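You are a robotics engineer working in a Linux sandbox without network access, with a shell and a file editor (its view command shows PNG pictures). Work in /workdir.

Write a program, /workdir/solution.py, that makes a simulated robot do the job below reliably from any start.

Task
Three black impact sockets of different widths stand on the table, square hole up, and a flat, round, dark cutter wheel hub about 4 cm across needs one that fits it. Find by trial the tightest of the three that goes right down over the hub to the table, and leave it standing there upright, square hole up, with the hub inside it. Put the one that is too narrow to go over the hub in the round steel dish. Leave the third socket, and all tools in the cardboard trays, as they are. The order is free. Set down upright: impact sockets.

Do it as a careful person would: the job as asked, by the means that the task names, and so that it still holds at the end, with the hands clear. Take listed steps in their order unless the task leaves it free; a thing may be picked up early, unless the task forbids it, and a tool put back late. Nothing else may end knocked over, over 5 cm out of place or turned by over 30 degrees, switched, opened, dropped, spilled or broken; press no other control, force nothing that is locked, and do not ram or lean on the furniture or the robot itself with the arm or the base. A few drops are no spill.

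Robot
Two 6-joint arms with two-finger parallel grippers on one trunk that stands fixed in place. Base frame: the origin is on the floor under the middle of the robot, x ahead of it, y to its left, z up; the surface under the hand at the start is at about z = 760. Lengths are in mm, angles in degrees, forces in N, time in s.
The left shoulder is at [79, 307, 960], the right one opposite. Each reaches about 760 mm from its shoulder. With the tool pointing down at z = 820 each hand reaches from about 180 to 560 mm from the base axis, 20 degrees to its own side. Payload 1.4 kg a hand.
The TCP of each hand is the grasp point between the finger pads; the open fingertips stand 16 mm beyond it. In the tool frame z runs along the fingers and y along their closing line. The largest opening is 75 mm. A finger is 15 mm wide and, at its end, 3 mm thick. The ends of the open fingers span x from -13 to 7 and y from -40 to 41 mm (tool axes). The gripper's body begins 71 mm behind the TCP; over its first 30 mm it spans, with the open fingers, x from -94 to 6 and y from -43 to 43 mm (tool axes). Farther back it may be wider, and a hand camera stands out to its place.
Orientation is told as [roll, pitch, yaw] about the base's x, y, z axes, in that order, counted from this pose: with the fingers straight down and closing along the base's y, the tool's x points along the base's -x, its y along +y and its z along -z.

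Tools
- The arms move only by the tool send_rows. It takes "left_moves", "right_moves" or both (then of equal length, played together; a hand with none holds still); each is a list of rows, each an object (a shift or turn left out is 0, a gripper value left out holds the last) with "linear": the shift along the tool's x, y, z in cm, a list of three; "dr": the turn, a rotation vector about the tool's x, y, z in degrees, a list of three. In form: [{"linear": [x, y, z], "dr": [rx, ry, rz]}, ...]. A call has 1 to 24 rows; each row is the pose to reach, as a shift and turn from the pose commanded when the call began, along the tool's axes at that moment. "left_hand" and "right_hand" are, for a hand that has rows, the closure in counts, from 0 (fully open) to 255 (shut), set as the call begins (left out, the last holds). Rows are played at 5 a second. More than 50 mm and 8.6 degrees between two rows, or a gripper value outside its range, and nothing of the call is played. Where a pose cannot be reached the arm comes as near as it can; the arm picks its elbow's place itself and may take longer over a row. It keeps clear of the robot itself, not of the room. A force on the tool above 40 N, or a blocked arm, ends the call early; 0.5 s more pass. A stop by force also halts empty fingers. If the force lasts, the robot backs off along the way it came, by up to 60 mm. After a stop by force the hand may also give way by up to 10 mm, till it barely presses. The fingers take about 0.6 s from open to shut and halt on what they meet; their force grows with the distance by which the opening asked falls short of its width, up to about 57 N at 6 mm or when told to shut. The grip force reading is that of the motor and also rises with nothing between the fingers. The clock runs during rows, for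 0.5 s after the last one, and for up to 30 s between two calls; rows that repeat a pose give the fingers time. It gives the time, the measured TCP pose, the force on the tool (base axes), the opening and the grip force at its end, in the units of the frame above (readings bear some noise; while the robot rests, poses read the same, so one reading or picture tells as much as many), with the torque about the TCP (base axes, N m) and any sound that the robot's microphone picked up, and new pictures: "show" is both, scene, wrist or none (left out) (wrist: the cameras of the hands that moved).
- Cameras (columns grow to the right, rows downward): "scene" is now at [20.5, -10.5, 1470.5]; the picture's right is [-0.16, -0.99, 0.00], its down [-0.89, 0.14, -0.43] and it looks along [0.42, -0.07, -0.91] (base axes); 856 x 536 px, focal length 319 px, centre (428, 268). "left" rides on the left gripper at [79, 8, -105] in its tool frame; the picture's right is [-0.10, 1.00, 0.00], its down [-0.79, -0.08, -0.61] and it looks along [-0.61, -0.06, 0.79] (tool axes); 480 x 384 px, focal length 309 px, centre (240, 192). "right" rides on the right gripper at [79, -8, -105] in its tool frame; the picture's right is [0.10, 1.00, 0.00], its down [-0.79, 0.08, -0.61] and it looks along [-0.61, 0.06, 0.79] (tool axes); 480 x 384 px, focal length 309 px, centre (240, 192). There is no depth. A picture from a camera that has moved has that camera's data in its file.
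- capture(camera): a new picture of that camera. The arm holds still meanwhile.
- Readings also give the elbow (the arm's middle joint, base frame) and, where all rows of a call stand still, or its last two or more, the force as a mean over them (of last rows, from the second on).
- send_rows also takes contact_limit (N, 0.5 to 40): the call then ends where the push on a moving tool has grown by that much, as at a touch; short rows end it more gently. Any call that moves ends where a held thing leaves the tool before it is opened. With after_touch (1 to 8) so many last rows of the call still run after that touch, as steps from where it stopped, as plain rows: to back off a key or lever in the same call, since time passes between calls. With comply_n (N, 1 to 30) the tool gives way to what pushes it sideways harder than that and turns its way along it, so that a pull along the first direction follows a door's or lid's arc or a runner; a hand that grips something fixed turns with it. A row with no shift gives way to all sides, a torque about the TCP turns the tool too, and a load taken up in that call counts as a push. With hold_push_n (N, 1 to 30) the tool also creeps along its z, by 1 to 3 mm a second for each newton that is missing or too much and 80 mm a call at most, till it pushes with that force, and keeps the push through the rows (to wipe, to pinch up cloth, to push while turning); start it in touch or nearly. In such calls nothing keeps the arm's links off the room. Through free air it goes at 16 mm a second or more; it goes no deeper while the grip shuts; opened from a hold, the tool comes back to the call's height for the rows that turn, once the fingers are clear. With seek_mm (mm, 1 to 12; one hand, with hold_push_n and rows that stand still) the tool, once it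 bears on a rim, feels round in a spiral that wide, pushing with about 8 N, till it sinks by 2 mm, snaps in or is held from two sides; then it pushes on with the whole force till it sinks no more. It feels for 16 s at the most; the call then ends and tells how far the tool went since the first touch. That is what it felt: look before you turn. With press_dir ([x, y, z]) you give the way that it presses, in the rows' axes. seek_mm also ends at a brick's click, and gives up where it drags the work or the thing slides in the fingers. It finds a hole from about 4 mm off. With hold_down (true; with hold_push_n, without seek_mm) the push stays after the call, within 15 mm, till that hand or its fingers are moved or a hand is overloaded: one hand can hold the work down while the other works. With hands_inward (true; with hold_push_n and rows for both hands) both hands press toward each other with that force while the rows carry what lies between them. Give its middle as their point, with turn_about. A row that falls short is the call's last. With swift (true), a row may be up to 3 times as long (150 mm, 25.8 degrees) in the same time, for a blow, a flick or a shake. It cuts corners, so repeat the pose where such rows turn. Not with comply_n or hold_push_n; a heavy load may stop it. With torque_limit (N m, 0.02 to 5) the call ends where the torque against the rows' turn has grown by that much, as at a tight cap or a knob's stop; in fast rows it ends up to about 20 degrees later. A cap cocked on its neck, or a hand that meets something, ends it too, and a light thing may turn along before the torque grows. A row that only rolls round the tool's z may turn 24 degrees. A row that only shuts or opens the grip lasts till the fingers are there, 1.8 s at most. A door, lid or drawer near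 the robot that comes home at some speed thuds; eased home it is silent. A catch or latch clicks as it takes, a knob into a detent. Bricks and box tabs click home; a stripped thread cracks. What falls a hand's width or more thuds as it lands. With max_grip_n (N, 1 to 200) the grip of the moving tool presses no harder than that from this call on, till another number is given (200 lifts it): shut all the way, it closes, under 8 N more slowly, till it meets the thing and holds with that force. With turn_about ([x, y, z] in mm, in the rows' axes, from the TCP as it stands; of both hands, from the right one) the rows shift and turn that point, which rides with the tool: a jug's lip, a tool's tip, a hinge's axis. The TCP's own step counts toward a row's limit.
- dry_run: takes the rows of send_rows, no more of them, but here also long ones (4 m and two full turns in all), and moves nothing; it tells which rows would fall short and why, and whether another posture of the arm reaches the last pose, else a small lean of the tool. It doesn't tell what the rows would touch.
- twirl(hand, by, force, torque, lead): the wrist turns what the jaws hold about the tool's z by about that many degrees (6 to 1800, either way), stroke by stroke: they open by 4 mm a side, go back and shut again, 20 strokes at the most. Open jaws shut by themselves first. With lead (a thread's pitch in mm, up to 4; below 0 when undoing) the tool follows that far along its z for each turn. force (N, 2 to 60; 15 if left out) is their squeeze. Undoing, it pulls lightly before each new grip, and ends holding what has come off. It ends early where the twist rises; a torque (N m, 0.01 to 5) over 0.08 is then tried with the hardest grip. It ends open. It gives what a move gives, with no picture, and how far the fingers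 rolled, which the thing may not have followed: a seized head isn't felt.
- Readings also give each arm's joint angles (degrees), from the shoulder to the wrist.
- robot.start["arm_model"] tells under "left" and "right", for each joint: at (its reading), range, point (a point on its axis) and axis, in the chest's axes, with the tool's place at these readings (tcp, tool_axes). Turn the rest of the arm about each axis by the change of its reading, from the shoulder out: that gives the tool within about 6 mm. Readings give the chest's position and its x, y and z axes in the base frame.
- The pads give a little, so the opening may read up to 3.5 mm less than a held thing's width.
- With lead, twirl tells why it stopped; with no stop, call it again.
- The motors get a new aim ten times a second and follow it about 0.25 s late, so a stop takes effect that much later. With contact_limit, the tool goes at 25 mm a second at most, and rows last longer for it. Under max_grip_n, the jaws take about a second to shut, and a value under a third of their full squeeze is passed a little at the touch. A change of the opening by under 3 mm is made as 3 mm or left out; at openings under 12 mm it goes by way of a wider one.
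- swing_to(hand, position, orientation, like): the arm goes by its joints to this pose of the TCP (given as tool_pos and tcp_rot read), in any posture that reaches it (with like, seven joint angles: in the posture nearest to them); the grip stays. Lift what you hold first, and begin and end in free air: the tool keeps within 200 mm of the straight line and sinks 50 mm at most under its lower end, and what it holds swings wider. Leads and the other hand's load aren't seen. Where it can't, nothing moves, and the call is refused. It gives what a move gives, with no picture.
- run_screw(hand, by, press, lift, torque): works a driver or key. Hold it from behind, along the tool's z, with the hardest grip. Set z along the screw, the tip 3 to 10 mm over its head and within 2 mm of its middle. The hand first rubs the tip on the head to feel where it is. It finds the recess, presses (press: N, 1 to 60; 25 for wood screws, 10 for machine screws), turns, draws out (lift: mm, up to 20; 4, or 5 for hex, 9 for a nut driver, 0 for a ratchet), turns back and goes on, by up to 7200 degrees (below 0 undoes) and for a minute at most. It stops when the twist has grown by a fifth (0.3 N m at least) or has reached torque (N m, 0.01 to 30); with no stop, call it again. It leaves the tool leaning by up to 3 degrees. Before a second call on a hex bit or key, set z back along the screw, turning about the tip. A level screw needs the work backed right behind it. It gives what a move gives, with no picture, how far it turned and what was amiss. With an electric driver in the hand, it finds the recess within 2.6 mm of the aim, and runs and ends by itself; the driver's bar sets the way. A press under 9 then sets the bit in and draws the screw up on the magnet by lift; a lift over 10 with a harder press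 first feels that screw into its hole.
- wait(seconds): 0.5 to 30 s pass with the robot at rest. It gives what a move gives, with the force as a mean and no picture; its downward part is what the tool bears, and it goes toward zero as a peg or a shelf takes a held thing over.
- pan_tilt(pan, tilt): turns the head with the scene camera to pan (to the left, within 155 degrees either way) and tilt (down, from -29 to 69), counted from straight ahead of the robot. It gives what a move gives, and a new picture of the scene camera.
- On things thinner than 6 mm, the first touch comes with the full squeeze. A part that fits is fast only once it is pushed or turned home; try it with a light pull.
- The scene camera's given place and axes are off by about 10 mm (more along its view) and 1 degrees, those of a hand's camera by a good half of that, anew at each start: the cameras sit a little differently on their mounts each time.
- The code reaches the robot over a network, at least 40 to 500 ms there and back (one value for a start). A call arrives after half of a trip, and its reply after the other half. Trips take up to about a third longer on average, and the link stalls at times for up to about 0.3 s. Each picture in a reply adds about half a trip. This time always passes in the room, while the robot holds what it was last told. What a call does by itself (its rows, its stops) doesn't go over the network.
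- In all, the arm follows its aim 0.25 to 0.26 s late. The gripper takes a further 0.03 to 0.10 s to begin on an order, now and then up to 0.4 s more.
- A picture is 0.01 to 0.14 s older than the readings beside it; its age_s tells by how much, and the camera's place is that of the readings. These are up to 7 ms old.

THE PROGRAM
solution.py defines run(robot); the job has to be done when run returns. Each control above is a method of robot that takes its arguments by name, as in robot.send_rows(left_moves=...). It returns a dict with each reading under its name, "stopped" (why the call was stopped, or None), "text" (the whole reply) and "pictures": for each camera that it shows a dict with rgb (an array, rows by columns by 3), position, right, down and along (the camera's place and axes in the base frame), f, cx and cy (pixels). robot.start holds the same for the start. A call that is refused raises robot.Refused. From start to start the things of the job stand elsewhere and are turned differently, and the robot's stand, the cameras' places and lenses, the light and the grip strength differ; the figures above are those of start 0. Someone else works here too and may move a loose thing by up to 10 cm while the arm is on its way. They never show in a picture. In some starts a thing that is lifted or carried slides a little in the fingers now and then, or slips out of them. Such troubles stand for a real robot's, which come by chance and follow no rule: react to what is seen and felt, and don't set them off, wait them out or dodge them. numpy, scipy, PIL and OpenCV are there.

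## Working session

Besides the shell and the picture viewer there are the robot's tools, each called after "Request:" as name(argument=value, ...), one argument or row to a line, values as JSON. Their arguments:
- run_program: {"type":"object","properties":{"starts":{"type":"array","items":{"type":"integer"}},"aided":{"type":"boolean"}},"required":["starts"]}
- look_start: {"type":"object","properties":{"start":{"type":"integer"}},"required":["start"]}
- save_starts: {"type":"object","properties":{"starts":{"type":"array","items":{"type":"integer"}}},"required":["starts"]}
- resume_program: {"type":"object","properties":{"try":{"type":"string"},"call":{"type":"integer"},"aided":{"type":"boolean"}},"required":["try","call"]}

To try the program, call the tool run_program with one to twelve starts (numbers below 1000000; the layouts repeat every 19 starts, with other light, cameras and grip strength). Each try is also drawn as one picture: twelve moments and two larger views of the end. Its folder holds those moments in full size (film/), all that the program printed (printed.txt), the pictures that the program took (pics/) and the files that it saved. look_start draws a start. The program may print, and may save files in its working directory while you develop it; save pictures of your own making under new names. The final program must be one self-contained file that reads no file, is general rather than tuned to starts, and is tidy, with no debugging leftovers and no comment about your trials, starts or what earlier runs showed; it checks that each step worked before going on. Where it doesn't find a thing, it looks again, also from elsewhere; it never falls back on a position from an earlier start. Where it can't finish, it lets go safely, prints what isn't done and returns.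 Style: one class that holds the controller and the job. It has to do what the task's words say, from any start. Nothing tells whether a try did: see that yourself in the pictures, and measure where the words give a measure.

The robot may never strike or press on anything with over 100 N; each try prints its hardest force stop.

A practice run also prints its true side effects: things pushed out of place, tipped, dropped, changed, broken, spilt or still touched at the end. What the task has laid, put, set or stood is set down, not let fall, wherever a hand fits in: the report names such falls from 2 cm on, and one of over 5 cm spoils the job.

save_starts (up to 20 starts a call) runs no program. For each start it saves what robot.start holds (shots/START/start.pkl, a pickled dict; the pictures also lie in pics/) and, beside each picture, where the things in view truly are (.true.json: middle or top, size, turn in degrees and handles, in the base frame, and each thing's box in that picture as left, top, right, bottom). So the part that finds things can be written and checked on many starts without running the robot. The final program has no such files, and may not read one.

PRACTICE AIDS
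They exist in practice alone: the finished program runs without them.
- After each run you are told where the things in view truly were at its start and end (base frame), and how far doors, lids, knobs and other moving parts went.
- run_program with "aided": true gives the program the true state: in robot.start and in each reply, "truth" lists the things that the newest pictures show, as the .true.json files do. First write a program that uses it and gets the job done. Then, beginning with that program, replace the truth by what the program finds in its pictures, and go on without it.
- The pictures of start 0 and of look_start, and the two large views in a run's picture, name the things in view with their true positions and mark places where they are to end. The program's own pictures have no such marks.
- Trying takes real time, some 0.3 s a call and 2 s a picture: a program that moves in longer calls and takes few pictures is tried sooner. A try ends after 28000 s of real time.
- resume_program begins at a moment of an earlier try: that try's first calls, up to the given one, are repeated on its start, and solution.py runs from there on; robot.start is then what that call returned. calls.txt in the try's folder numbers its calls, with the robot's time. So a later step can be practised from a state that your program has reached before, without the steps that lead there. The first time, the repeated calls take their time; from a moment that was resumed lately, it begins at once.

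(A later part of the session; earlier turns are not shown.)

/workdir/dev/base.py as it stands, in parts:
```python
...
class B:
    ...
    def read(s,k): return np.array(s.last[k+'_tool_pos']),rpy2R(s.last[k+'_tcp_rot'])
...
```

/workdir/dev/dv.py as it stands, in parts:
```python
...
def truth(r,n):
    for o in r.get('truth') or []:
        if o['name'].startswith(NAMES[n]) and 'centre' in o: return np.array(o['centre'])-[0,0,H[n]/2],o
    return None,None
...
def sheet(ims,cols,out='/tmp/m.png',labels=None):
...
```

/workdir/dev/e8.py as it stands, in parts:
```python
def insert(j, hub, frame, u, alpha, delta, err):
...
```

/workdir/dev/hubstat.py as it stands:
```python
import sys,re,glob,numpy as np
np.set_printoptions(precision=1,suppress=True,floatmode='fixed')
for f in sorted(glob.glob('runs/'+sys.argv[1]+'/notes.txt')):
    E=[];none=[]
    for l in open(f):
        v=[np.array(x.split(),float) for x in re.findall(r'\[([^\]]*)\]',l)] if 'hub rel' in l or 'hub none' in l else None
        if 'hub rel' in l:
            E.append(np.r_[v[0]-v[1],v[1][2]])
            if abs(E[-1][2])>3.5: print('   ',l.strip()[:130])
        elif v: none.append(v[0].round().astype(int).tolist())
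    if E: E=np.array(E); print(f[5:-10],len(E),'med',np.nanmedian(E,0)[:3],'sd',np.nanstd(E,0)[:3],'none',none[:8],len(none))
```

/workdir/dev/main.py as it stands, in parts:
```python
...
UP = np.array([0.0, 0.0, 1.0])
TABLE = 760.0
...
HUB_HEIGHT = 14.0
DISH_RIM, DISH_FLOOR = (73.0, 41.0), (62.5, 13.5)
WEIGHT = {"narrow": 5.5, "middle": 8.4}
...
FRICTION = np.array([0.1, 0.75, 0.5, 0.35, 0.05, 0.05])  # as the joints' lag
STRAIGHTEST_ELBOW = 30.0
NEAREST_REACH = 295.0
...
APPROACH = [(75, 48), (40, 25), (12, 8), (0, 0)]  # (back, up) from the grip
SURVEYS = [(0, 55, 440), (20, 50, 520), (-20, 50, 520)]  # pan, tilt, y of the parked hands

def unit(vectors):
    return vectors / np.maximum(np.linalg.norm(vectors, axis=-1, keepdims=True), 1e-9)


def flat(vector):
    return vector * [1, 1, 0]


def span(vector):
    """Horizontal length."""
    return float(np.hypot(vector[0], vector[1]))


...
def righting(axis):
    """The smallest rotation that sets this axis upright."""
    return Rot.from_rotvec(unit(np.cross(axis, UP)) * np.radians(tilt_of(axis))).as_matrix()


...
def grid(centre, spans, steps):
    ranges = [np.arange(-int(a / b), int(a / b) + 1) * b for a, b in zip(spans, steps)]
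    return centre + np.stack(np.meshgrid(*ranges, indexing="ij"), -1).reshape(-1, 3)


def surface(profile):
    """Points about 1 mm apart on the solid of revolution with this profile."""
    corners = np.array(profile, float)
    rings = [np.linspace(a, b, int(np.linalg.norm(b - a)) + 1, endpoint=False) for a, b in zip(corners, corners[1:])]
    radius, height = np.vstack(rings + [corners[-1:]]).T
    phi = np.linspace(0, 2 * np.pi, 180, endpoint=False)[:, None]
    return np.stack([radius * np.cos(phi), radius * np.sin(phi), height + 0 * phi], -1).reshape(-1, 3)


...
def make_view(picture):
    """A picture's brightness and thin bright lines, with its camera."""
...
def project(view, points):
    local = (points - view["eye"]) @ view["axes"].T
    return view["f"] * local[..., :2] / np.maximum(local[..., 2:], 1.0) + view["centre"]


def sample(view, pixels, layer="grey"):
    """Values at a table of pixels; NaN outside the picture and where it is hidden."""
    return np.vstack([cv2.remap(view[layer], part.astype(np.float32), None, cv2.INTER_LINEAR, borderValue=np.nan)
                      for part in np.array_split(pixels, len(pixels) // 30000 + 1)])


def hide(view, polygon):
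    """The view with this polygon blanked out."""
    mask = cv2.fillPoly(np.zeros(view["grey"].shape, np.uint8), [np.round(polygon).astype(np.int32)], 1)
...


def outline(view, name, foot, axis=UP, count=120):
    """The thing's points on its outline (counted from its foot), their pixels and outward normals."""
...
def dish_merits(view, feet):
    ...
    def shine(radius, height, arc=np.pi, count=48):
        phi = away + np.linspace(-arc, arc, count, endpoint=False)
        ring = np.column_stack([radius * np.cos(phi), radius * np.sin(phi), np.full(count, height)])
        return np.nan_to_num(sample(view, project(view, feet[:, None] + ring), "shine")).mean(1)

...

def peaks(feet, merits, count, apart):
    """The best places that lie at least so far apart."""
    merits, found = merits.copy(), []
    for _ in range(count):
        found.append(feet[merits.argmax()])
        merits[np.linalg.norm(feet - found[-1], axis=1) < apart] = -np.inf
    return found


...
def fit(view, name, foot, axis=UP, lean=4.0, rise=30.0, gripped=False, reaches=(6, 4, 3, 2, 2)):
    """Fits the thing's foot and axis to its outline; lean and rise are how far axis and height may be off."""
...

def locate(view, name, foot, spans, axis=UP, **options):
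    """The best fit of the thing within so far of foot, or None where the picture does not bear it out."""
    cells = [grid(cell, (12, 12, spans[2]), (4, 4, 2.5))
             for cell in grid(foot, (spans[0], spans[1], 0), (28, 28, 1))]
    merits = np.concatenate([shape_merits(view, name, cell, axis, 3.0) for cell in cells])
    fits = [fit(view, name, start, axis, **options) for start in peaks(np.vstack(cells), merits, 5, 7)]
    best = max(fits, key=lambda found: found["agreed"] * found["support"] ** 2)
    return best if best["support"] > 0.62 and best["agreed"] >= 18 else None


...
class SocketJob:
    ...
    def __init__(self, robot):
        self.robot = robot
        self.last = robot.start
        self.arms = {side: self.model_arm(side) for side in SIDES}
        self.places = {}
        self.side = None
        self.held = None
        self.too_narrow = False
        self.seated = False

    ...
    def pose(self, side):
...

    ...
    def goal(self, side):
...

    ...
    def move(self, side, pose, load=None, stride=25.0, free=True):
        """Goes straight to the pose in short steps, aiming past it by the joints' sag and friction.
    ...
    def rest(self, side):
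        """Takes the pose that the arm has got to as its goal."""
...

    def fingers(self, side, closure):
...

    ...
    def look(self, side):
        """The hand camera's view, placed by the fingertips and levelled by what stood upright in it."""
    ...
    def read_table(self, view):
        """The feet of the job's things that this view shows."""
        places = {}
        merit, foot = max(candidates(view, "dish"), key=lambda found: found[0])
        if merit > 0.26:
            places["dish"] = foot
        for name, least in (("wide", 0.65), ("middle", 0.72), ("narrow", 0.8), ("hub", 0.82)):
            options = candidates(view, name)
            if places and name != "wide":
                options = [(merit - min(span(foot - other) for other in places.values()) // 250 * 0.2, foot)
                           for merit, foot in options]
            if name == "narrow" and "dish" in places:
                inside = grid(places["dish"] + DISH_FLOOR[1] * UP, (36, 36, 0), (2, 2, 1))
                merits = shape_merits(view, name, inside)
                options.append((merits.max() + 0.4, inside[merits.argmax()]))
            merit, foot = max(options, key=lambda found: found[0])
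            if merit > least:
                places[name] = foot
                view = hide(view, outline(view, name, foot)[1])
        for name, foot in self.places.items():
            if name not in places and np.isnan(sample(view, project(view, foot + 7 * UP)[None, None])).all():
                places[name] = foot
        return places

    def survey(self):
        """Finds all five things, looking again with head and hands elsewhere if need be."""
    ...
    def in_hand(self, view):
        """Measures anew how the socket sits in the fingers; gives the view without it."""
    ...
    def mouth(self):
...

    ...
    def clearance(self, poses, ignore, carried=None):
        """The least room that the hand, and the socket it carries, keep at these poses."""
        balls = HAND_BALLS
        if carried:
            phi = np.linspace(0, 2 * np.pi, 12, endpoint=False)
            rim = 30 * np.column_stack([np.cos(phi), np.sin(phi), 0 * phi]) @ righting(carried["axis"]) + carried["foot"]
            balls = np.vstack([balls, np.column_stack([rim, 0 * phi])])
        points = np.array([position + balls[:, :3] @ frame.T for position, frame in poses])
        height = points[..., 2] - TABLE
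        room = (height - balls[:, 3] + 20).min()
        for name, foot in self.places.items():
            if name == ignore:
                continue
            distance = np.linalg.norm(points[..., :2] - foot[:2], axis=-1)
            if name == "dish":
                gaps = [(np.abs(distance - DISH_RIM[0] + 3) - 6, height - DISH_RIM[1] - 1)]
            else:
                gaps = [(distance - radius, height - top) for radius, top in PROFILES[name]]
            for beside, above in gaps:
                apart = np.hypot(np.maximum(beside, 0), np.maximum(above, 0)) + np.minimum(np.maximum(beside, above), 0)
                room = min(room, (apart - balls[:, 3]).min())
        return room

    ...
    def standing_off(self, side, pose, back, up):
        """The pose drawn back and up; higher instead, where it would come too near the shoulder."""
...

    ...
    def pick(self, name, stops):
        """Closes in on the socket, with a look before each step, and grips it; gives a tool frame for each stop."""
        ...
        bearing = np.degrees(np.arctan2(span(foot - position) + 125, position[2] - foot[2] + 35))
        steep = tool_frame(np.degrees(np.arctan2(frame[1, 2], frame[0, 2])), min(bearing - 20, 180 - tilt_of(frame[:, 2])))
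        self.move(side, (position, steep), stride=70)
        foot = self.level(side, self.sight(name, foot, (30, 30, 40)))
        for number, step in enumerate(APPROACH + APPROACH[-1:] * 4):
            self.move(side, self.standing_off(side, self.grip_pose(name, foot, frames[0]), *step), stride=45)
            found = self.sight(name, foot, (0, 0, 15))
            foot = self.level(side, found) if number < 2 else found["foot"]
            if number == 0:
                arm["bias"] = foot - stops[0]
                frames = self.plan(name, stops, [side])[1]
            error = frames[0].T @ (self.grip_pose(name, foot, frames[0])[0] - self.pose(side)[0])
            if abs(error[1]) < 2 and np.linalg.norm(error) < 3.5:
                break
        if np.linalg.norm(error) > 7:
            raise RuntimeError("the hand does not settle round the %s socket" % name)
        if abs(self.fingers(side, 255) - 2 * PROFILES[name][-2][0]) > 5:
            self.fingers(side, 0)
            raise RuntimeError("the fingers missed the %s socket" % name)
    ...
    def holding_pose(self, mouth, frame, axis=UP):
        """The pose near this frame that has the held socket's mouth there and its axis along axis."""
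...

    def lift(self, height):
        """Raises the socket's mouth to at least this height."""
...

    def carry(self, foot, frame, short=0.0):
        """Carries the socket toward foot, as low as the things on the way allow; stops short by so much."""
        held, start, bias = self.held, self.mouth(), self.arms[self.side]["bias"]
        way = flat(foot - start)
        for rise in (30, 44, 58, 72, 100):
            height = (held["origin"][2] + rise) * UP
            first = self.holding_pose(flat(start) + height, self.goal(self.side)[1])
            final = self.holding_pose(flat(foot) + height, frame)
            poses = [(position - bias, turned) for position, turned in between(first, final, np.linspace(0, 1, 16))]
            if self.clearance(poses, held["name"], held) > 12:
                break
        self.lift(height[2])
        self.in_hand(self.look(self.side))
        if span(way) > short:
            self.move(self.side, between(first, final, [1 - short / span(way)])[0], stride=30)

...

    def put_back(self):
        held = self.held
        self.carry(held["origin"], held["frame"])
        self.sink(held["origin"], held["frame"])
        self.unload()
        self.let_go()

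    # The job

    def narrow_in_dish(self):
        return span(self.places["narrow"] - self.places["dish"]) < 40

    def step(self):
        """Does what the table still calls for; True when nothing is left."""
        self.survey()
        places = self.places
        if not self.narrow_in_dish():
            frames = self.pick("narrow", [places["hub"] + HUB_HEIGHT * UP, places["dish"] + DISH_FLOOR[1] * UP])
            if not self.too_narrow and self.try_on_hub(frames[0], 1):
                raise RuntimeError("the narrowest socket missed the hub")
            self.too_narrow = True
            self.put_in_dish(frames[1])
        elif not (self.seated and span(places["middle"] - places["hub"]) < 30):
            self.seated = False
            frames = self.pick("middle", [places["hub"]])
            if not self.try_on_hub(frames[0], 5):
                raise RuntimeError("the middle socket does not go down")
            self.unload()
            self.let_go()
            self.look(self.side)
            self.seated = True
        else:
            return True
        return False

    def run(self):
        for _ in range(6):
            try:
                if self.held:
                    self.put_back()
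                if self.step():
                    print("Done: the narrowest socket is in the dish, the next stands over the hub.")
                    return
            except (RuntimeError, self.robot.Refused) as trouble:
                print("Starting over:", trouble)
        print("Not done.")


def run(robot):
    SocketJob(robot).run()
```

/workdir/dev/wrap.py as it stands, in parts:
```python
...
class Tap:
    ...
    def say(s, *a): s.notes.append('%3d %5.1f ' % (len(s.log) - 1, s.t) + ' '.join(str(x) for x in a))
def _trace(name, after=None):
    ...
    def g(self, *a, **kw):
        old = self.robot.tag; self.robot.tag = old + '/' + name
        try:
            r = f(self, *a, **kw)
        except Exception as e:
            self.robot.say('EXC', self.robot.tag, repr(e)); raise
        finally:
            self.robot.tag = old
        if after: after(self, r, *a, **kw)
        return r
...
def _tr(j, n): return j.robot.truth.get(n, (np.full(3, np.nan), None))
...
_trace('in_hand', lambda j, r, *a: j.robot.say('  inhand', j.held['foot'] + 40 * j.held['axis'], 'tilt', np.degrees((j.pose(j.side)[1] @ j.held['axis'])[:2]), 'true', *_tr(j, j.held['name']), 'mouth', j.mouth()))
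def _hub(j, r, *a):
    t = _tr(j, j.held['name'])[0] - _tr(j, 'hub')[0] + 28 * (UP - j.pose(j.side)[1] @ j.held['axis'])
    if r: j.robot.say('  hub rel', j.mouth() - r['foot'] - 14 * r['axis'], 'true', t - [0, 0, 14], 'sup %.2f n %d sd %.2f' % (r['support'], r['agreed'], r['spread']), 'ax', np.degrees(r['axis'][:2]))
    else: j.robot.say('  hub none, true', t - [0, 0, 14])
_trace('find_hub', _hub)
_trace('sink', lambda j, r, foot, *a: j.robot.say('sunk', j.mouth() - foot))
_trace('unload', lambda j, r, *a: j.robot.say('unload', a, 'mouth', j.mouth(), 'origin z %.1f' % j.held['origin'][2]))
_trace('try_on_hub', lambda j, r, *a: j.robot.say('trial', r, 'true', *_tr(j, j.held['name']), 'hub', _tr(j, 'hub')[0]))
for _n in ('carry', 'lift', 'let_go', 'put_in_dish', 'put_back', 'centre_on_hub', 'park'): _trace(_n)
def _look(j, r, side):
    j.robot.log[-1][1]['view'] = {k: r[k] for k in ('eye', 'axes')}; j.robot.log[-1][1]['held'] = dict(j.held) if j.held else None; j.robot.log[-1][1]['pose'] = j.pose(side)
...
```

Request:
run_program(
  starts=[0,2],
  aided=true,
)

```text
start 0: the program ran to its end; ended at 224 s after 326 calls; force stops 0; side effects: socket large is still touched; picture: runs/013_start0/film.png
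truly, at the start (base frame, mm): large impact socket middle [490.0, 70.0, 788.0], turned -90.0 degrees; cutter wheel hub middle [450.0, -50.0, 767.0], turned -90.0 degrees; loose impact socket middle [510.0, -150.0, 788.0], turned -90.0 degrees; dish top [460.0, -300.0, 774.0], turned -90.0 degrees; giant impact socket middle [450.0, 220.0, 802.0], turned -90.0 degrees; steel parts dish middle [460.0, -300.0, 781.0], turned -90.0 degrees; coin middle [580.0, -240.0, 761.0], turned -90.0 degrees; lot ticket middle [630.0, -330.0, 760.0], turned -90.0 degrees; steel bench block middle [620.0, 250.0, 771.0], turned -90.0 degrees; flat screwdriver middle [695.0, 590.0, 776.0], turned 0.0 degrees; chrome socket middle [700.0, 390.0, 780.0], turned -90.0 degrees
truly, at the end (base frame, mm): large impact socket middle [431.0, -36.0, 818.0], turned -103.0 degrees; cutter wheel hub middle [429.0, -34.0, 767.0], turned -103.0 degrees; loose impact socket middle [510.0, -150.0, 788.0], turned -90.0 degrees; dish top [460.0, -300.0, 774.0], turned -90.0 degrees; giant impact socket middle [450.0, 220.0, 802.0], turned -90.0 degrees; coin middle [580.0, -240.0, 761.0], turned -90.0 degrees; steel parts dish middle [460.0, -300.0, 781.0], turned -90.0 degrees; microfibre cloth middle [712.0, -82.0, 763.0], its own corners [[598.0, 36.0, 763.0], [593.0, -189.0, 763.0], [819.0, -195.0, 763.0], [824.0, 29.0, 764.0]], 100% lying open; steel flat bar middle [400.0, -620.0, 764.0], turned -90.0 degrees; wire brush middle [700.0, 120.0, 780.0], turned 0.0 degrees; steel bench block middle [620.0, 250.0, 771.0], turned -90.0 degrees; lot ticket middle [630.0, -330.0, 760.0], turned -90.0 degrees; machinist riser block middle [730.0, 250.0, 771.0], turned -90.0 degrees; vice jaw middle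 [325.0, -810.0, 830.0], slid to 0.0 (shut 0.0, open 80.0); oily rag middle [619.0, -583.0, 761.0], its own corners [[501.0, -463.0, 761.0], [500.0, -701.0, 761.0], [733.0, -706.0, 761.0], [740.0, -466.0, 761.0]], 100% lying open; rubber stamp middle [810.0, -280.0, 799.0], turned -90.0 degrees
truly, parts that move: vice jaw slides from 0 (shut) to 80 (open) mm: 0 at the start, 0 to 0 on the way, 0 at the end; pliers handle turns from 0 (shut) to 32 (open) degrees: 1.2 at the start, 1.2 to 1.2 on the way, 1.2 at the end

start 2: the program ran to its end; ended at 42 s after 57 calls; force stops 0; side effects: socket large is still touched; picture: runs/013_start2/film.png
truly, at the start (base frame, mm): large impact socket middle [690.0, 170.0, 788.0], turned -90.0 degrees; cutter wheel hub middle [650.0, 50.0, 767.0], turned -90.0 degrees; loose impact socket middle [710.0, -50.0, 788.0], turned -90.0 degrees; dish top [660.0, -200.0, 774.0], turned -90.0 degrees; giant impact socket middle [650.0, 320.0, 802.0], turned -90.0 degrees; steel parts dish middle [660.0, -200.0, 781.0], turned -90.0 degrees
truly, at the end (base frame, mm): large impact socket middle [648.0, 49.0, 802.0], turned -101.0 degrees; cutter wheel hub middle [649.0, 50.0, 767.0], turned -90.0 degrees; loose impact socket middle [710.0, -50.0, 788.0], turned -90.0 degrees; dish top [660.0, -200.0, 774.0], turned -90.0 degrees; giant impact socket middle [650.0, 320.0, 802.0], turned -90.0 degrees; coin middle [780.0, -140.0, 761.0], turned -90.0 degrees; steel parts dish middle [660.0, -200.0, 781.0], turned -90.0 degrees; microfibre cloth middle [912.0, 18.0, 763.0], its own corners [[798.0, 136.0, 763.0], [793.0, -89.0, 763.0], [1019.0, -95.0, 763.0], [1024.0, 129.0, 764.0]], 100%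 lying open; wire brush middle [900.0, 220.0, 780.0], turned 0.0 degrees; lot ticket middle [830.0, -230.0, 760.0], turned -90.0 degrees; steel bench block middle [820.0, 350.0, 771.0], turned -90.0 degrees; vice screw bar middle [451.0, -710.0, 806.0], turned to 0.0 degrees (shut 0.0, open 200.0); vice jaw middle [525.0, -710.0, 830.0], slid to 0.0 (shut 0.0, open 80.0); steel flat bar middle [600.0, -520.0, 764.0], turned -90.0 degrees; machinist riser block middle [930.0, 350.0, 771.0], turned -90.0 degrees; rubber stamp middle [1010.0, -180.0, 799.0], turned -90.0 degrees
truly, parts that move: vice jaw slides from 0 (shut) to 80 (open) mm: 0 at the start, 0 to 0 on the way, 0 at the end; vice screw bar turns from 0 (shut) to 200 (open) degrees: 0 at the start, 0 to 0 on the way, 0 at the end; pliers handle turns from 0 (shut) to 32 (open) degrees: 1.2 at the start, 1.2 to 1.2 on the way, 1.2 at the end
```

```bash
cd /workdir && cat runs/013_start*/out.txt; python3 dev/hubstat.py '013*'; grep plan runs/013*/notes.txt
```

```text
('n', 0) z 1 [-3  0  5] [0 0 2] [ -1   1 -12] drag [-6  2]
('n', 0) z 1 [-4  0  6] [-3 -1  0] [ -2  -1 -14] drag [-6 -1]
('n', 0) z 1 [4 0 6] [3 1 1] [  4   1 -12] drag [0 1]
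('n', 0) z14 [-1 -3  6] [ 0 -2  0] [10 -1  0] drag [0 0]
('n', 0) z14 [2 1 5] [3 0 1] [11 -1  0] drag [1 1]
('n', 7) z 1 [ 3 -1  8] [ 4 -1  1] [ 6 -1 -2] [  4  -2 -13] drag [ 1 -1]
('n', 7) z 1 [-1 -2  6] [ 0 -2  1] [ 3 -2 -1] [  2  -2 -13] drag [-1 -2]
('n', 7) z 1 [-6 -2  7] [-1 -2  2] [ 2 -2  0] [  0  -2 -12] drag [-1 -2]
('n', 7) z 1 [1 1 6] [2 1 1] [ 6  2 -1] [  3   1 -13] drag [1 2]
('n', 7) z 2 [-4  1  5] [-4  1 -1] [ 2  1 -1] [  0   1 -12] drag [-4  2]
('r', 10) z 1 [ 9 -2 11] [ 2 -1  0] [ 1 -1 -3] [  6  -1 -11] drag [-1 -1]
('r', 10) z 5 [2 1 8] [-1  1  2] [-5  1 -5] [ -3   1 -17] drag [-4  1]
('r', 10) z14 [-1 -2  4] [-1 -2 -1] [-5 -2 -6] [  3  -1 -10] drag [-4 -1]
('r', 10) z14 [6 3 1] [ 2  3 -4] [ 0  3 -5] [ 9  2 -8] drag [0 0]
('r', 10) z16 [-1 -2 -1] [ 1 -2  0] [ 0 -2 -1] [11 -3  2] drag [-3 -3]
RuntimeError('the left arm cannot reach that far')
RuntimeError('the left arm cannot reach that far')
RuntimeError('the left arm cannot reach that far')
RuntimeError('the left arm cannot reach that far')
RuntimeError('the left arm cannot reach that far')
RuntimeError('the left arm cannot reach that far')
RuntimeError('the left arm cannot reach that far')
RuntimeError('the left arm cannot reach that far')
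RuntimeError('the left arm cannot reach that far')
RuntimeError('the left arm cannot reach that far')
RuntimeError('the left arm cannot reach that far')
RuntimeError('the left arm cannot reach that far')
    56  44.4   hub rel [-2.4  2.5  7.5] true [ 2.0 -1.9 15.0] sup 0.90 n 47 sd 1.22 ax [ 2.3 -4.7]
    62  48.2   hub rel [-3.7  2.9  5.5] true [ 0.8 -1.9 11.6] sup 0.95 n 42 sd 1.45 ax [ 2.3 -4.3]
    64  49.3   hub rel [ 4.2 -6.0  0.9] true [ 6.3 -8.4 10.3] sup 0.92 n 49 sd 0.60 ax [ 1.6 -1.4]
    66  50.5   hub rel [ 1.4 -4.4  3.6] true [ 2.3 -4.6 16.4] sup 0.88 n 46 sd 0.79 ax [0.2 1.6]
    114  82.8   hub rel [ 4.0 -4.2  3.2] true [ 5.9 -6.9 13.0] sup 0.96 n 53 sd 0.43 ax [ 2.3 -2.9]
    116  84.2   hub rel [ 14.5 -17.3  34.4] true [  8.8 -11.1  43.3] sup 0.96 n 26 sd 1.92 ax [-0.3  0.4]
    122  87.7   hub rel [ 0.3 -1.4  2.1] true [ 3.6 -6.8  7.4] sup 0.88 n 42 sd 1.28 ax [ 3.8 -5.4]
    154 109.9   hub rel [-3.3  4.1  7.9] true [ 0.9 -1.0 15.0] sup 0.88 n 45 sd 1.24 ax [ 3.5 -5.0]
    178 125.0   hub rel [-0.1  0.5  4.9] true [ 2.5 -3.7 11.4] sup 0.88 n 43 sd 1.26 ax [ 2.5 -4.1]
    228 158.2   hub rel [-1.2  2.3  7.3] true [ 3.0 -2.0 15.0] sup 0.85 n 45 sd 1.02 ax [ 3.4 -3.9]
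    234 161.8   hub rel [-2.4  4.6  4.3] true [ 0.7  0.2 10.7] sup 1.00 n 40 sd 1.49 ax [ 2.8 -3.8]
    236 163.0   hub rel [ 4.1 -1.8 -0.9] true [ 6.1 -4.4  8.3] sup 0.96 n 44 sd 1.06 ax [ 1.7 -2.3]
    238 164.2   hub rel [ 5.6 -4.2  7.8] true [ 5.5 -3.8 18.4] sup 0.72 n 26 sd 0.56 ax [ 0.4 -0.8]
    286 196.6   hub rel [-1.1  2.0  7.5] true [ 2.0 -1.9 16.0] sup 0.87 n 46 sd 0.96 ax [ 2.7 -4.1]
    288 198.0   hub rel [ 12.6 -12.1  33.7] true [ 9.7 -8.9 37.4] sup 0.97 n 38 sd 1.48 ax [-2.1  1.6]
    294 201.5   hub rel [ 3.0 -0.9  1.5] true [ 5.5 -4.8  9.4] sup 0.94 n 45 sd 1.12 ax [ 3.0 -3.8]
    296 202.6   hub rel [ 9.9 -5.4  1.3] true [ 9.5 -6.6 12.4] sup 0.72 n 28 sd 0.64 ax [-1.7 -4.6]
    326 223.6   hub rel [-1.5  2.6  7.8] true [ 2.1 -1.2 16.0] sup 0.87 n 46 sd 0.95 ax [ 2.5 -4.2]
013_start0 89 med [ 0.2 -0.6 -0.2] sd [1.6 1.9 3.4] none [[-6, 9, 4], [-7, 8, 3]] 2
013_start2 5 med [-1.1  0.4 -0.1] sd [1.2 0.5 0.7] none [[-4, 1, 0]] 1
runs/013_start0/notes.txt:  7   7.0 plan left pitch 44 [-29, -44]
runs/013_start0/notes.txt: 17  17.2 plan left pitch 44 [-29, -44]
runs/013_start2/notes.txt:  9   8.6 plan left pitch 48 [-12, -24]
runs/013_start2/notes.txt: 19  18.0 plan left pitch 48 [-12, -24]
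```

```bash
cd /workdir && cat > dev/fitshow.py <<'E'
import sys; sys.path.insert(0,'/workdir/dev')
from dv import *; import main as M
def view_of(r):
    p=list(r['pictures'].values())[0]; return dict(M.make_view(p),**r['view']),p
def overlay(p,outs,box,k):
    a=(255*(np.array(p['rgb'])/255.)**.6).astype('uint8')[box[1]:box[3],box[0]:box[2]]; a=cv2.resize(a,None,fx=k,fy=k,interpolation=cv2.INTER_CUBIC)
    for o,c in zip(outs,[(0,255,0),(255,0,0),(0,150,255)]):
        for q in (o-box[:2]+.5)*k-.5: cv2.circle(a,(int(round(q[0])),int(round(q[1]))),1,c,-1)
    return a
def true_hub(r):
    h=r['held']; pos,fr=r['pose']; mouth=pos+fr@h['foot']; ax=fr@h['axis']; a,b=truth(r,h['name'])[0],truth(r,'hub')[0]
    return None if a is None or b is None else mouth-(a+28*(M.UP-ax)-b)
if __name__=='__main__':
    L=pickle.load(open(glob.glob('runs/'+sys.argv[1])[0]+'/log.pkl','rb')); ims=[]
    for i in map(int,sys.argv[2:]):
        r=L[i][1]; v,p=view_of(r); t=true_hub(r)
        ims.append(overlay(p,[M.outline(v,'hub',t)[1]] if t is not None else [],np.array([140,0,340,90]),2.5))
    sheet(ims,3,labels=sys.argv[2:])
E
python3 dev/fitshow.py 013_start0 56 62 64 122 116 296
```

```text
(no output)
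```

View /tmp/m.png

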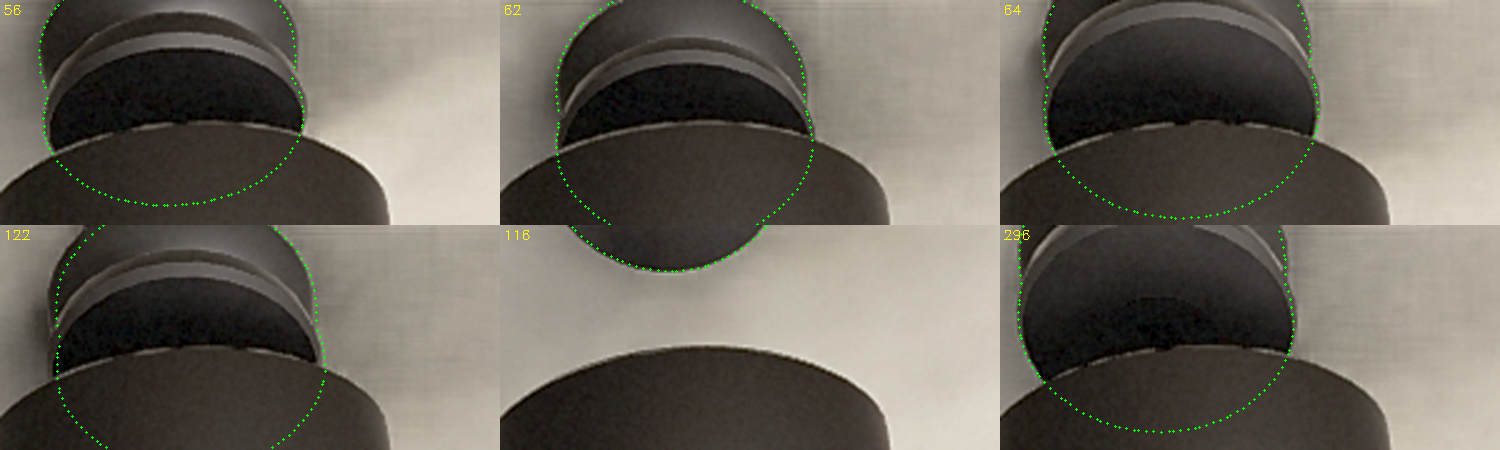

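```bash
cd /workdir && cat > /tmp/t.py <<'E'
import sys; sys.path.insert(0,'/workdir/dev')
from fitshow import *
rng=np.random.default_rng(0); R=[]
for run in sorted(glob.glob('runs/01[0-3]*/log.pkl'))+glob.glob('runs/009*/log.pkl'):
    L=pickle.load(open(run,'rb')); E=[]
    for i,(t,r) in enumerate(L):
        if t.endswith('find_hub/look') and r['held']:
            tr=true_hub(r)
            if tr is None: continue
            v,p=view_of(r); h=r['held']; pos,fr=r['pose']; mouth=pos+fr@h['foot']
            if M.span(mouth-tr)>15: continue
            v=M.hide(v,M.outline(v,h['name'],mouth,fr@h['axis'])[1])
            f=M.fit(v,'hub',tr+rng.normal(0,[1.5,1,1.2]),lean=1.5,rise=1.0,reaches=(7,5,3,2,2))
            a=M.unit(M.flat(fr[:,2])); B=np.array([a,np.cross(M.UP,a),M.UP])
            E.append([*(B@(f['foot']+14*(f['axis']-M.UP)-tr)),f['support'],f['agreed'],f['spread'],mouth[2]-tr[2]-14])
    if E:
        E=np.array(E); ok=(E[:,3]>.62)&(E[:,4]>=18); R.append(E)
        print(run[5:-8],len(E),ok.sum(),'med',np.median(E[ok,:3],0),'sd',E[ok,:3].std(0),'max',np.abs(E[ok,:3]).max(0),'gaps failed',E[~ok,6].round()[:9])
E
python3 /tmp/t.py
```

```text
010_start0 26 20 med [-0.96 -0.    0.46] sd [0.71 0.41 0.5 ] max [2.52 1.02 2.07] gaps failed [40. 42. 41. 42. 29. 19.]
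010_start11 14 14 med [-0.46 -0.02  0.32] sd [2.03 0.26 0.66] max [6.31 0.59 1.42] gaps failed []
010_start2 23 23 med [-0.98 -0.19 -0.47] sd [0.8  0.37 0.6 ] max [2.14 0.95 1.86] gaps failed []
010_start6 29 29 med [-0.85 -0.22 -0.12] sd [0.73 0.52 0.58] max [2.18 1.38 1.74] gaps failed []
010_start9 5 5 med [-0.51  0.46 -0.14] sd [0.3  0.29 0.28] max [0.97 0.64 0.56] gaps failed []
012_start0 87 86 med [-1.1  -0.02  0.09] sd [0.8  0.39 0.51] max [4.14 1.09 1.57] gaps failed [15.]
012_start4 90 89 med [-1.03 -0.18 -0.  ] sd [0.75 0.53 0.58] max [3.56 1.37 2.35] gaps failed [5.]
013_start0 90 89 med [-0.66  0.23  0.08] sd [0.65 0.43 0.53] max [2.95 1.26 1.59] gaps failed [19.]
013_start2 5 5 med [-0.03  0.49  0.21] sd [0.96 0.39 0.23] max [1.54 0.9  0.54] gaps failed []
009_start0 10 6 med [-1.26 -0.1   0.43] sd [0.36 0.27 0.37] max [1.9  0.57 0.93] gaps failed [41. 42. 42. 41.]
009_start4 12 12 med [-1.36 -0.63  0.41] sd [0.85 0.48 0.82] max [3.68 1.35 1.39] gaps failed []
```

```bash
cd /workdir && cat > /tmp/t.py <<'E'
import sys; sys.path.insert(0,'/workdir/dev')
from fitshow import *
ims=[]
for run in sorted(glob.glob('runs/0[01][09]*/log.pkl')):
    L=pickle.load(open(run,'rb'))
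    for i,(t,r) in enumerate(L):
        if t.endswith('/put_in_dish/look') and r['held']:
            v,p=view_of(r); h=r['held']; pos,fr=r['pose']; mouth=pos+fr@h['foot']; a,b=truth(r,'narrow')[0],truth(r,'dish')[0]
            d=mouth-(a-b); phi=np.linspace(0,6.28,40); ring=d+np.c_[73*np.cos(phi),73*np.sin(phi),41+0*phi]
            ims.append(overlay(p,[M.project(v,ring)],np.array([0,0,480,260]),.75)); break
sheet(ims,4)
E
python3 /tmp/t.py
```

```text
(no output)
```

View /tmp/m.png

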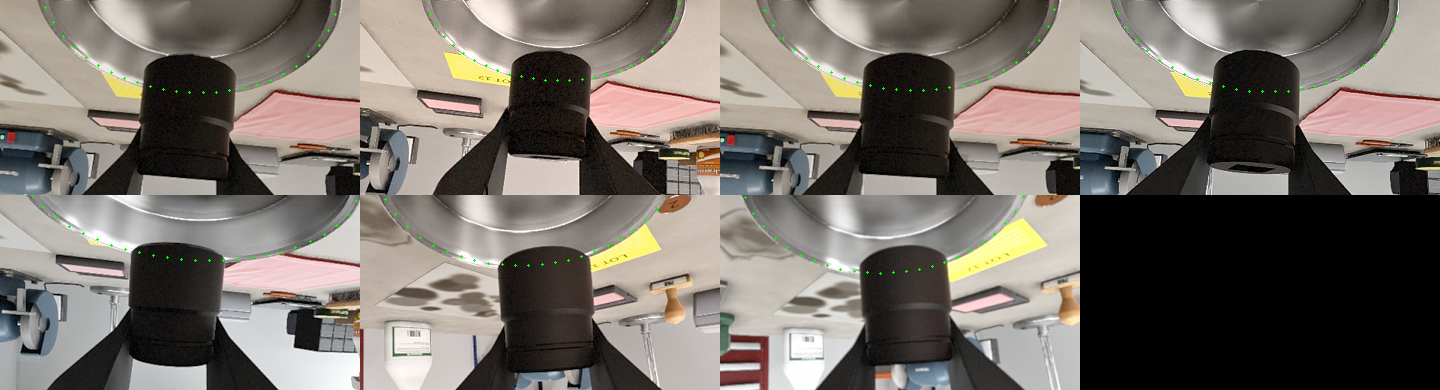

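```bash
cd /workdir && cat > /tmp/t.py <<'E'
import sys,time; sys.path.insert(0,'/workdir/dev')
from fitshow import *
from main import *
def ring_merits(view, feet):
    phi = np.linspace(0, 2 * np.pi, 60, endpoint=False); total=0; parts=[]
    for radius, height in RINGS:
        ring = np.column_stack([radius * np.cos(phi), radius * np.sin(phi), height + 0 * phi])
        pixels = project(view, feet[:, None] + ring)
        along = unit(np.roll(pixels, 1, 1) - np.roll(pixels, -1, 1)); across = along[..., ::-1] * [1, -1]
        steps = [np.clip(np.abs(sample(view, pixels + 2 * way) - sample(view, pixels - 2 * way)) / 20, 0, 1) for way in (across, along)]
        m = steps[0] - steps[1]
        parts.append(np.nansum(m, 1) / np.maximum(np.isfinite(m).sum(1), 15))
    return np.mean(parts,0)
RINGS=[(74.5,40),(71.5,41),(62.5,13.5)]
for run in sorted(glob.glob('runs/0[01][09]*/log.pkl')):
    L=pickle.load(open(run,'rb')); n=0
    for i,(t,r) in enumerate(L):
        if (t.endswith('/put_in_dish/look') or t.endswith('put_in_dish/carry/look')) and r['held'] and n<2:
            n+=1
            v,p=view_of(r); h=r['held']; pos,fr=r['pose']; mouth=pos+fr@h['foot']; a,b=truth(r,'narrow')[0],truth(r,'dish')[0]
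            d=mouth-(a-b) if n==2 else np.r_[mouth[:2],h['origin'][2]]
            v=M.hide(v,M.outline(v,h['name'],mouth,fr@h['axis'])[1]); t0=time.time()
            feet=grid(d+[1,1,0],(100,100,4),(3,3,4)); m=ring_merits(v,feet); f=feet[m.argmax()]; far=np.linalg.norm(feet-f,axis=1)>20
            near=grid(f,(3,3,4),(1,1,1)); m2=ring_merits(v,near)
            print(run[5:-8],n,f-d,'%.2f next %.2f'%(m.max(),m[far].max()),near[m2.argmax()]-d,'%.2f'%m2.max(),'%.1fs'%(time.time()-t0))
E
python3 /tmp/t.py
```

```text
009_start0 1 [ 16. -53.  -4.] 0.32 next 0.30 [ 14. -53.  -3.] 0.32 0.3s
009_start0 2 [-5.  1.  4.] 0.51 next 0.43 [-4.  0.  5.] 0.56 0.2s
009_start4 1 [-14. -50.   4.] 0.30 next 0.26 [-11. -50.   5.] 0.32 0.2s
009_start4 2 [-2.  1.  4.] 0.59 next 0.35 [-2.  1.  4.] 0.59 0.2s
010_start0 1 [ -5. -44.   4.] 0.32 next 0.31 [ -5. -43.   4.] 0.37 0.2s
010_start0 2 [7. 4. 0.] 0.53 next 0.33 [5. 3. 1.] 0.55 0.2s
010_start11 1 [ 16. -47.  -4.] 0.33 next 0.29 [ 16. -47.  -4.] 0.33 0.2s
010_start11 2 [4. 1. 0.] 0.57 next 0.29 [ 5.  2. -1.] 0.60 0.2s
010_start2 1 [100. -41.   4.] 0.31 next 0.29 [103. -42.   8.] 0.48 0.2s
010_start2 2 [4. 4. 0.] 0.60 next 0.49 [2. 3. 0.] 0.62 0.2s
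010_start6 1 [-17.  49.   0.] 0.22 next 0.21 [-16.  50.   0.] 0.23 0.2s
010_start6 2 [ 1. -2.  4.] 0.56 next 0.41 [ 3. -5.  3.] 0.62 0.2s
010_start9 1 [-14.  43.   0.] 0.26 next 0.25 [-13.  42.   0.] 0.27 0.2s
010_start9 2 [-2.  4.  4.] 0.53 next 0.40 [-2.  3.  4.] 0.55 0.2s
```

```bash
cd /workdir && python3 - <<'E'
s=open('dev/main.py').read()
def between(a,b,new):
    global s
    i=s.index(a); k=s.index(b,i); s=s[:i]+new+s[k:]
def rep(a,b):
    global s
    assert a in s,a
    s=s.replace(a,b)
rep("STRAIGHTEST_ELBOW = 30.0","STRAIGHTEST_ELBOW = 28.0")
rep('''SURVEYS =''','''# The socket comes down short of the hub, near rim low, and hooks it: (ahead, height over the hub, lean).
HOVER_AHEAD, HOVER_LEAN = -4.0, 7.0
HOOK = [(-4, 0, 7), (-1, -1, 7), (3, -2, 7), (1.5, -7, 3.5), (0, -12, 0)]
SURVEYS =''')
rep('''def peaks(''','''def ring_merits(view, feet):
    """How well a close picture shows the edges of the dish's rim and floor."""
    phi, merits = np.linspace(0, 2 * np.pi, 60, endpoint=False), []
    for radius, height in ((DISH_RIM[0] + 1.5, DISH_RIM[1]), (DISH_RIM[0] - 1.5, DISH_RIM[1]), DISH_FLOOR):
        pixels = project(view, feet[:, None] + circle(radius, phi) + height * UP)
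        along = 2 * unit(np.roll(pixels, 1, 1) - np.roll(pixels, -1, 1))
        across, lengthwise = [np.clip(np.abs(sample(view, pixels + way) - sample(view, pixels - way)) / 20, 0, 1)
                              for way in (along[..., ::-1] * [1, -1], along)]
        merits.append(np.nansum(across - lengthwise, 1) / np.maximum(np.isfinite(across - lengthwise).sum(1), 15))
    return np.mean(merits, 0)


def peaks(''')
rep('''def surface(''','''def circle(radius, phi):
    return radius * np.column_stack([np.cos(phi), np.sin(phi), 0 * phi])


def surface(''')
rep('''        phi = away + np.linspace(-arc, arc, count, endpoint=False)
        ring = np.column_stack([radius * np.cos(phi), radius * np.sin(phi), np.full(count, height)])
''','''        ring = circle(radius, away + np.linspace(-arc, arc, count, endpoint=False)) + height * UP
''')
rep('''            phi = np.linspace(0, 2 * np.pi, 12, endpoint=False)
            rim = 30 * np.column_stack([np.cos(phi), np.sin(phi), 0 * phi]) @ righting(carried["axis"]) + carried["foot"]
            balls = np.vstack([balls, np.column_stack([rim, 0 * phi])])
''','''            rim = circle(30, np.linspace(0, 2 * np.pi, 12, endpoint=False)) @ righting(carried["axis"]) + carried["foot"]
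            balls = np.vstack([balls, np.column_stack([rim, np.zeros(len(rim))])])
''')
rep('''    return best if best["support"] > 0.62 and best["agreed"] >= 18 else None
''','''    return best if credible(best) else None
''')
rep('''def locate(''','''def credible(found):
    return found["support"] > 0.62 and found["agreed"] >= 18


def locate(''')
rep('''            if name == "narrow" and "dish" in places:''','''            if name == "hub" and name in self.places:
                options = [(merit - (span(foot - self.places[name]) > 150), foot) for merit, foot in options]
            if name == "narrow" and "dish" in places:''')
rep('''        for name, foot in self.places.items():
            if name not in places and np.isnan(sample(view, project(view, foot + 7 * UP)[None, None])).all():
                places[name] = foot
''','''        if self.seated and "middle" in places:
            places.setdefault("hub", places["middle"])
        for name, foot in self.places.items():
            if name not in places and np.isnan(sample(view, project(view, foot + 7 * UP)[None, None])).all():
                places[name] = foot
''')
between('    def carry(','    # The job','''    def carry(self, foot, frame):
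        """Carries the socket to over foot, as low as the things on the way allow."""
        held, start, bias = self.held, self.mouth(), self.arms[self.side]["bias"]
        for rise in (30, 44, 58, 72, 100):
            height = (TABLE + bias[2] + rise) * UP
            first = self.holding_pose(flat(start) + height, self.goal(self.side)[1])
            final = self.holding_pose(flat(foot) + height, frame)
            poses = [(position - bias, turned) for position, turned in between(first, final, np.linspace(0, 1, 16))]
            if self.clearance(poses, held["name"], held) > 12:
                break
        self.lift(height[2])
        self.in_hand(self.look(self.side))
        self.move(self.side, final, stride=30)

    def stand(self, foot, frame):
        """Lowers the socket till the ground bears it, and lets go if that is at foot's height."""
        side = self.side
        for _ in range(12):
            gap = self.mouth()[2] - foot[2]
            if gap < 1.5 or self.pose(side)[0][2] - self.goal(side)[0][2] > 12:
                break
            self.move(side, self.holding_pose(foot + max(gap - 9, -2) * UP, frame), free=gap > 14)
        self.rest(side)
        self.move(side, self.goal(side), load=0.0, free=False)
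        self.in_hand(self.look(side))
        if self.mouth()[2] - foot[2] > 8:
            self.move(side, self.goal(side), load=WEIGHT[self.held["name"]], free=False)
            return False
        self.let_go()
        return True

    def let_go(self):
        side, self.held = self.side, None
        if self.fingers(side, 0) < 70:
            raise RuntimeError("the fingers do not open")
        self.rest(side)
        self.move(side, self.standing_off(side, self.goal(side), 45, 30), stride=20)

    def find_hub(self, frame):
        """Carries the socket to beside the hub, from where the hand's camera sees all of it."""
        hub = self.places["hub"] + self.arms[self.side]["bias"]
        ahead = unit(flat(frame[:, 2]))
        aside = np.cross(UP, ahead)
        self.carry(hub - 18 * ahead + np.copysign(58, (self.mouth() - hub) @ aside) * aside, frame)
        found = locate(self.in_hand(self.look(self.side)), "hub", hub, (30, 30, 20), lean=2.0)
        if not found or found["spread"] > 1.5:
            raise RuntimeError("the hub is not where it was")
        return found["foot"]

    def track_hub(self, hub):
        """The hub's foot by a new picture from above it, or None where that does not show it."""
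        view = self.in_hand(self.look(self.side))
        found = fit(view, "hub", hub, lean=1.5, rise=1.0, reaches=(7, 5, 3, 2, 2))
        if not credible(found):
            found = locate(view, "hub", hub, (0, 0, 0), lean=1.5, rise=1.0)
        if found and abs(found["foot"][2] - hub[2]) < 4.5:
            return found["foot"] + HUB_HEIGHT * (found["axis"] - UP)
        return None

    def over_hub(self, hub, frame, ahead, height, lean, free):
        way, lean = unit(flat(frame[:, 2])), np.radians(lean)
        mouth = hub + ahead * way + (HUB_HEIGHT + height) * UP
        self.move(self.side, self.holding_pose(mouth, frame, np.cos(lean) * UP - np.sin(lean) * way), free=free)

    def try_on_hub(self, frame):
        """Centres the held socket over the hub and lowers it; gives the hub's foot and whether it went down."""
        hub, way, seen = self.find_hub(frame), unit(flat(frame[:, 2])), False
        self.over_hub(hub, frame, HOVER_AHEAD, 20, HOVER_LEAN, True)
        for height in (14, 10, 7, 7, 7, 7):
            self.over_hub(hub, frame, HOVER_AHEAD, height, HOVER_LEAN, True)
            found = self.track_hub(hub)
            if found is not None:
                hub, seen = found, True
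            miss = self.mouth() - hub - HOVER_AHEAD * way - HUB_HEIGHT * UP
            if miss[2] < 9 and abs(miss @ way) < 2.5 and abs(np.cross(way, miss)[2]) < 1.3:
                break
        if not seen:
            raise RuntimeError("the hub is not under the socket")
        for step in HOOK:
            self.over_hub(hub, frame, *step, False)
        self.in_hand(self.look(self.side))
        return hub, self.mouth()[2] - hub[2] < 0.6 * HUB_HEIGHT

    def put_in_dish(self, frame):
        dish = self.places["dish"] + self.arms[self.side]["bias"]
        for _ in range(3):
            self.carry(dish, frame)
            view = self.in_hand(self.look(self.side))
            feet = grid(dish, (100, 100, 4), (3, 3, 4))
            merits = ring_merits(view, feet)
            shift = flat(feet[merits.argmax()] - dish)
            if span(shift) < 14:
                if self.stand(dish + shift + DISH_FLOOR[1] * UP, frame):
                    return
                break
            if merits.max() < 0.42:
                break
            dish, self.places["dish"] = dish + shift, self.places["dish"] + shift
        raise RuntimeError("the dish is not where it was")

    def put_back(self):
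        """Stands the held socket where it came from or, if something is in the way there, beside that."""
        frame, origin = self.held["frame"], self.held["origin"]
        for aside in (0, 55, -55):
            foot = origin + aside * unit(flat(frame[:, 1]))
            self.carry(foot, frame)
            if self.stand(foot, frame):
                return
        raise RuntimeError("there is no free place for the socket")

''')
between('    def step(','def run(robot)','''    def step(self):
        """Does the next thing that the table calls for; True when nothing is left."""
        self.survey()
        hub, dish = self.places["hub"], self.places["dish"]
        self.seated = self.seated and span(self.places["middle"] - hub) < 30
        if not self.narrow_in_dish():
            frames = self.pick("narrow", [hub + HUB_HEIGHT * UP, dish + DISH_FLOOR[1] * UP])
            if not self.too_narrow and self.try_on_hub(frames[0])[1]:
                raise RuntimeError("the narrowest socket came down beside the hub")
            self.too_narrow = True
            self.put_in_dish(frames[1])
        elif not self.seated:
            frame, = self.pick("middle", [hub])
            for _ in range(4):
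                foot, down = self.try_on_hub(frame)
                if down and self.stand(flat(self.mouth()) + foot[2] * UP, frame):
                    self.seated = True
                    break
            else:
                raise RuntimeError("the middle socket does not go down")
        else:
            return True
        return False

    def run(self):
        for _ in range(14):
            try:
                if self.held:
                    self.put_back()
                if self.step():
                    print("Done: the narrowest socket is in the dish, the next stands over the hub.")
                    return
            except (RuntimeError, self.robot.Refused) as trouble:
                print("Starting over:", trouble)
        print("Not done.")


''')
rep('''        arm["bias"] = foot - stops[0]
        self.held''','''        self.held''')
rep('''            if number == 0:
                arm["bias"] = foot - stops[0]
                frames''','''            if span(stops[0] - self.places["hub"]) > 40:
                arm["bias"] = foot - stops[0]
            if number == 0:
                frames''')
open('dev/main.py','w').write(s)
w=open('dev/wrap.py').read()
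i=w.index("def _hub("); k=w.index("def _look(")
w=w[:i]+'''def _hub(j, r, *a):
    t = _tr(j, j.held['name'])[0] - _tr(j, 'hub')[0] + 28 * (UP - j.pose(j.side)[1] @ j.held['axis'])
    if r is not None: j.robot.say('  hub rel', j.mouth() - r - 14 * UP, 'true', t - [0, 0, 14])
    else: j.robot.say('  hub none, true', t - [0, 0, 14])
_trace('find_hub', _hub); _trace('track_hub', _hub)
_trace('stand', lambda j, r, foot, *a: j.robot.say('stood', r, 'aim', foot, 'true', {k: (v[0].tolist(), v[1]) for k, v in j.robot.truth.items() if k in ('narrow', 'middle')}))
_trace('try_on_hub', lambda j, r, *a: j.robot.say('trial', r[1], j.mouth() - r[0], 'true', *_tr(j, j.held['name']), 'hub', _tr(j, 'hub')[0]))
for _n in ('carry', 'lift', 'let_go', 'put_in_dish', 'put_back', 'over_hub', 'park'): _trace(_n)
'''+w[k:]
w=w.replace("self.robot.say('EXC', self.robot.tag, repr(e)); raise","""
            if not hasattr(e, 'told'): e.told = self.robot.say('EXC', self.robot.tag, repr(e))
            raise""".lstrip())
open('dev/wrap.py','w').write(w)
E
cat dev/main.py dev/wrap.py > solution.py; python3 -c "import solution"; cat > dev/sum.py <<'E'
import sys,re,glob
for f in sorted(glob.glob('runs/'+sys.argv[1]+'/notes.txt')):
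    print('==',f[5:-10])
    for l in open(f):
        if any(k in l for k in('EXC','trial','picked')): print(re.sub(r'  +',' ',l.rstrip())[:150])
E
```

```text
(no output)
```

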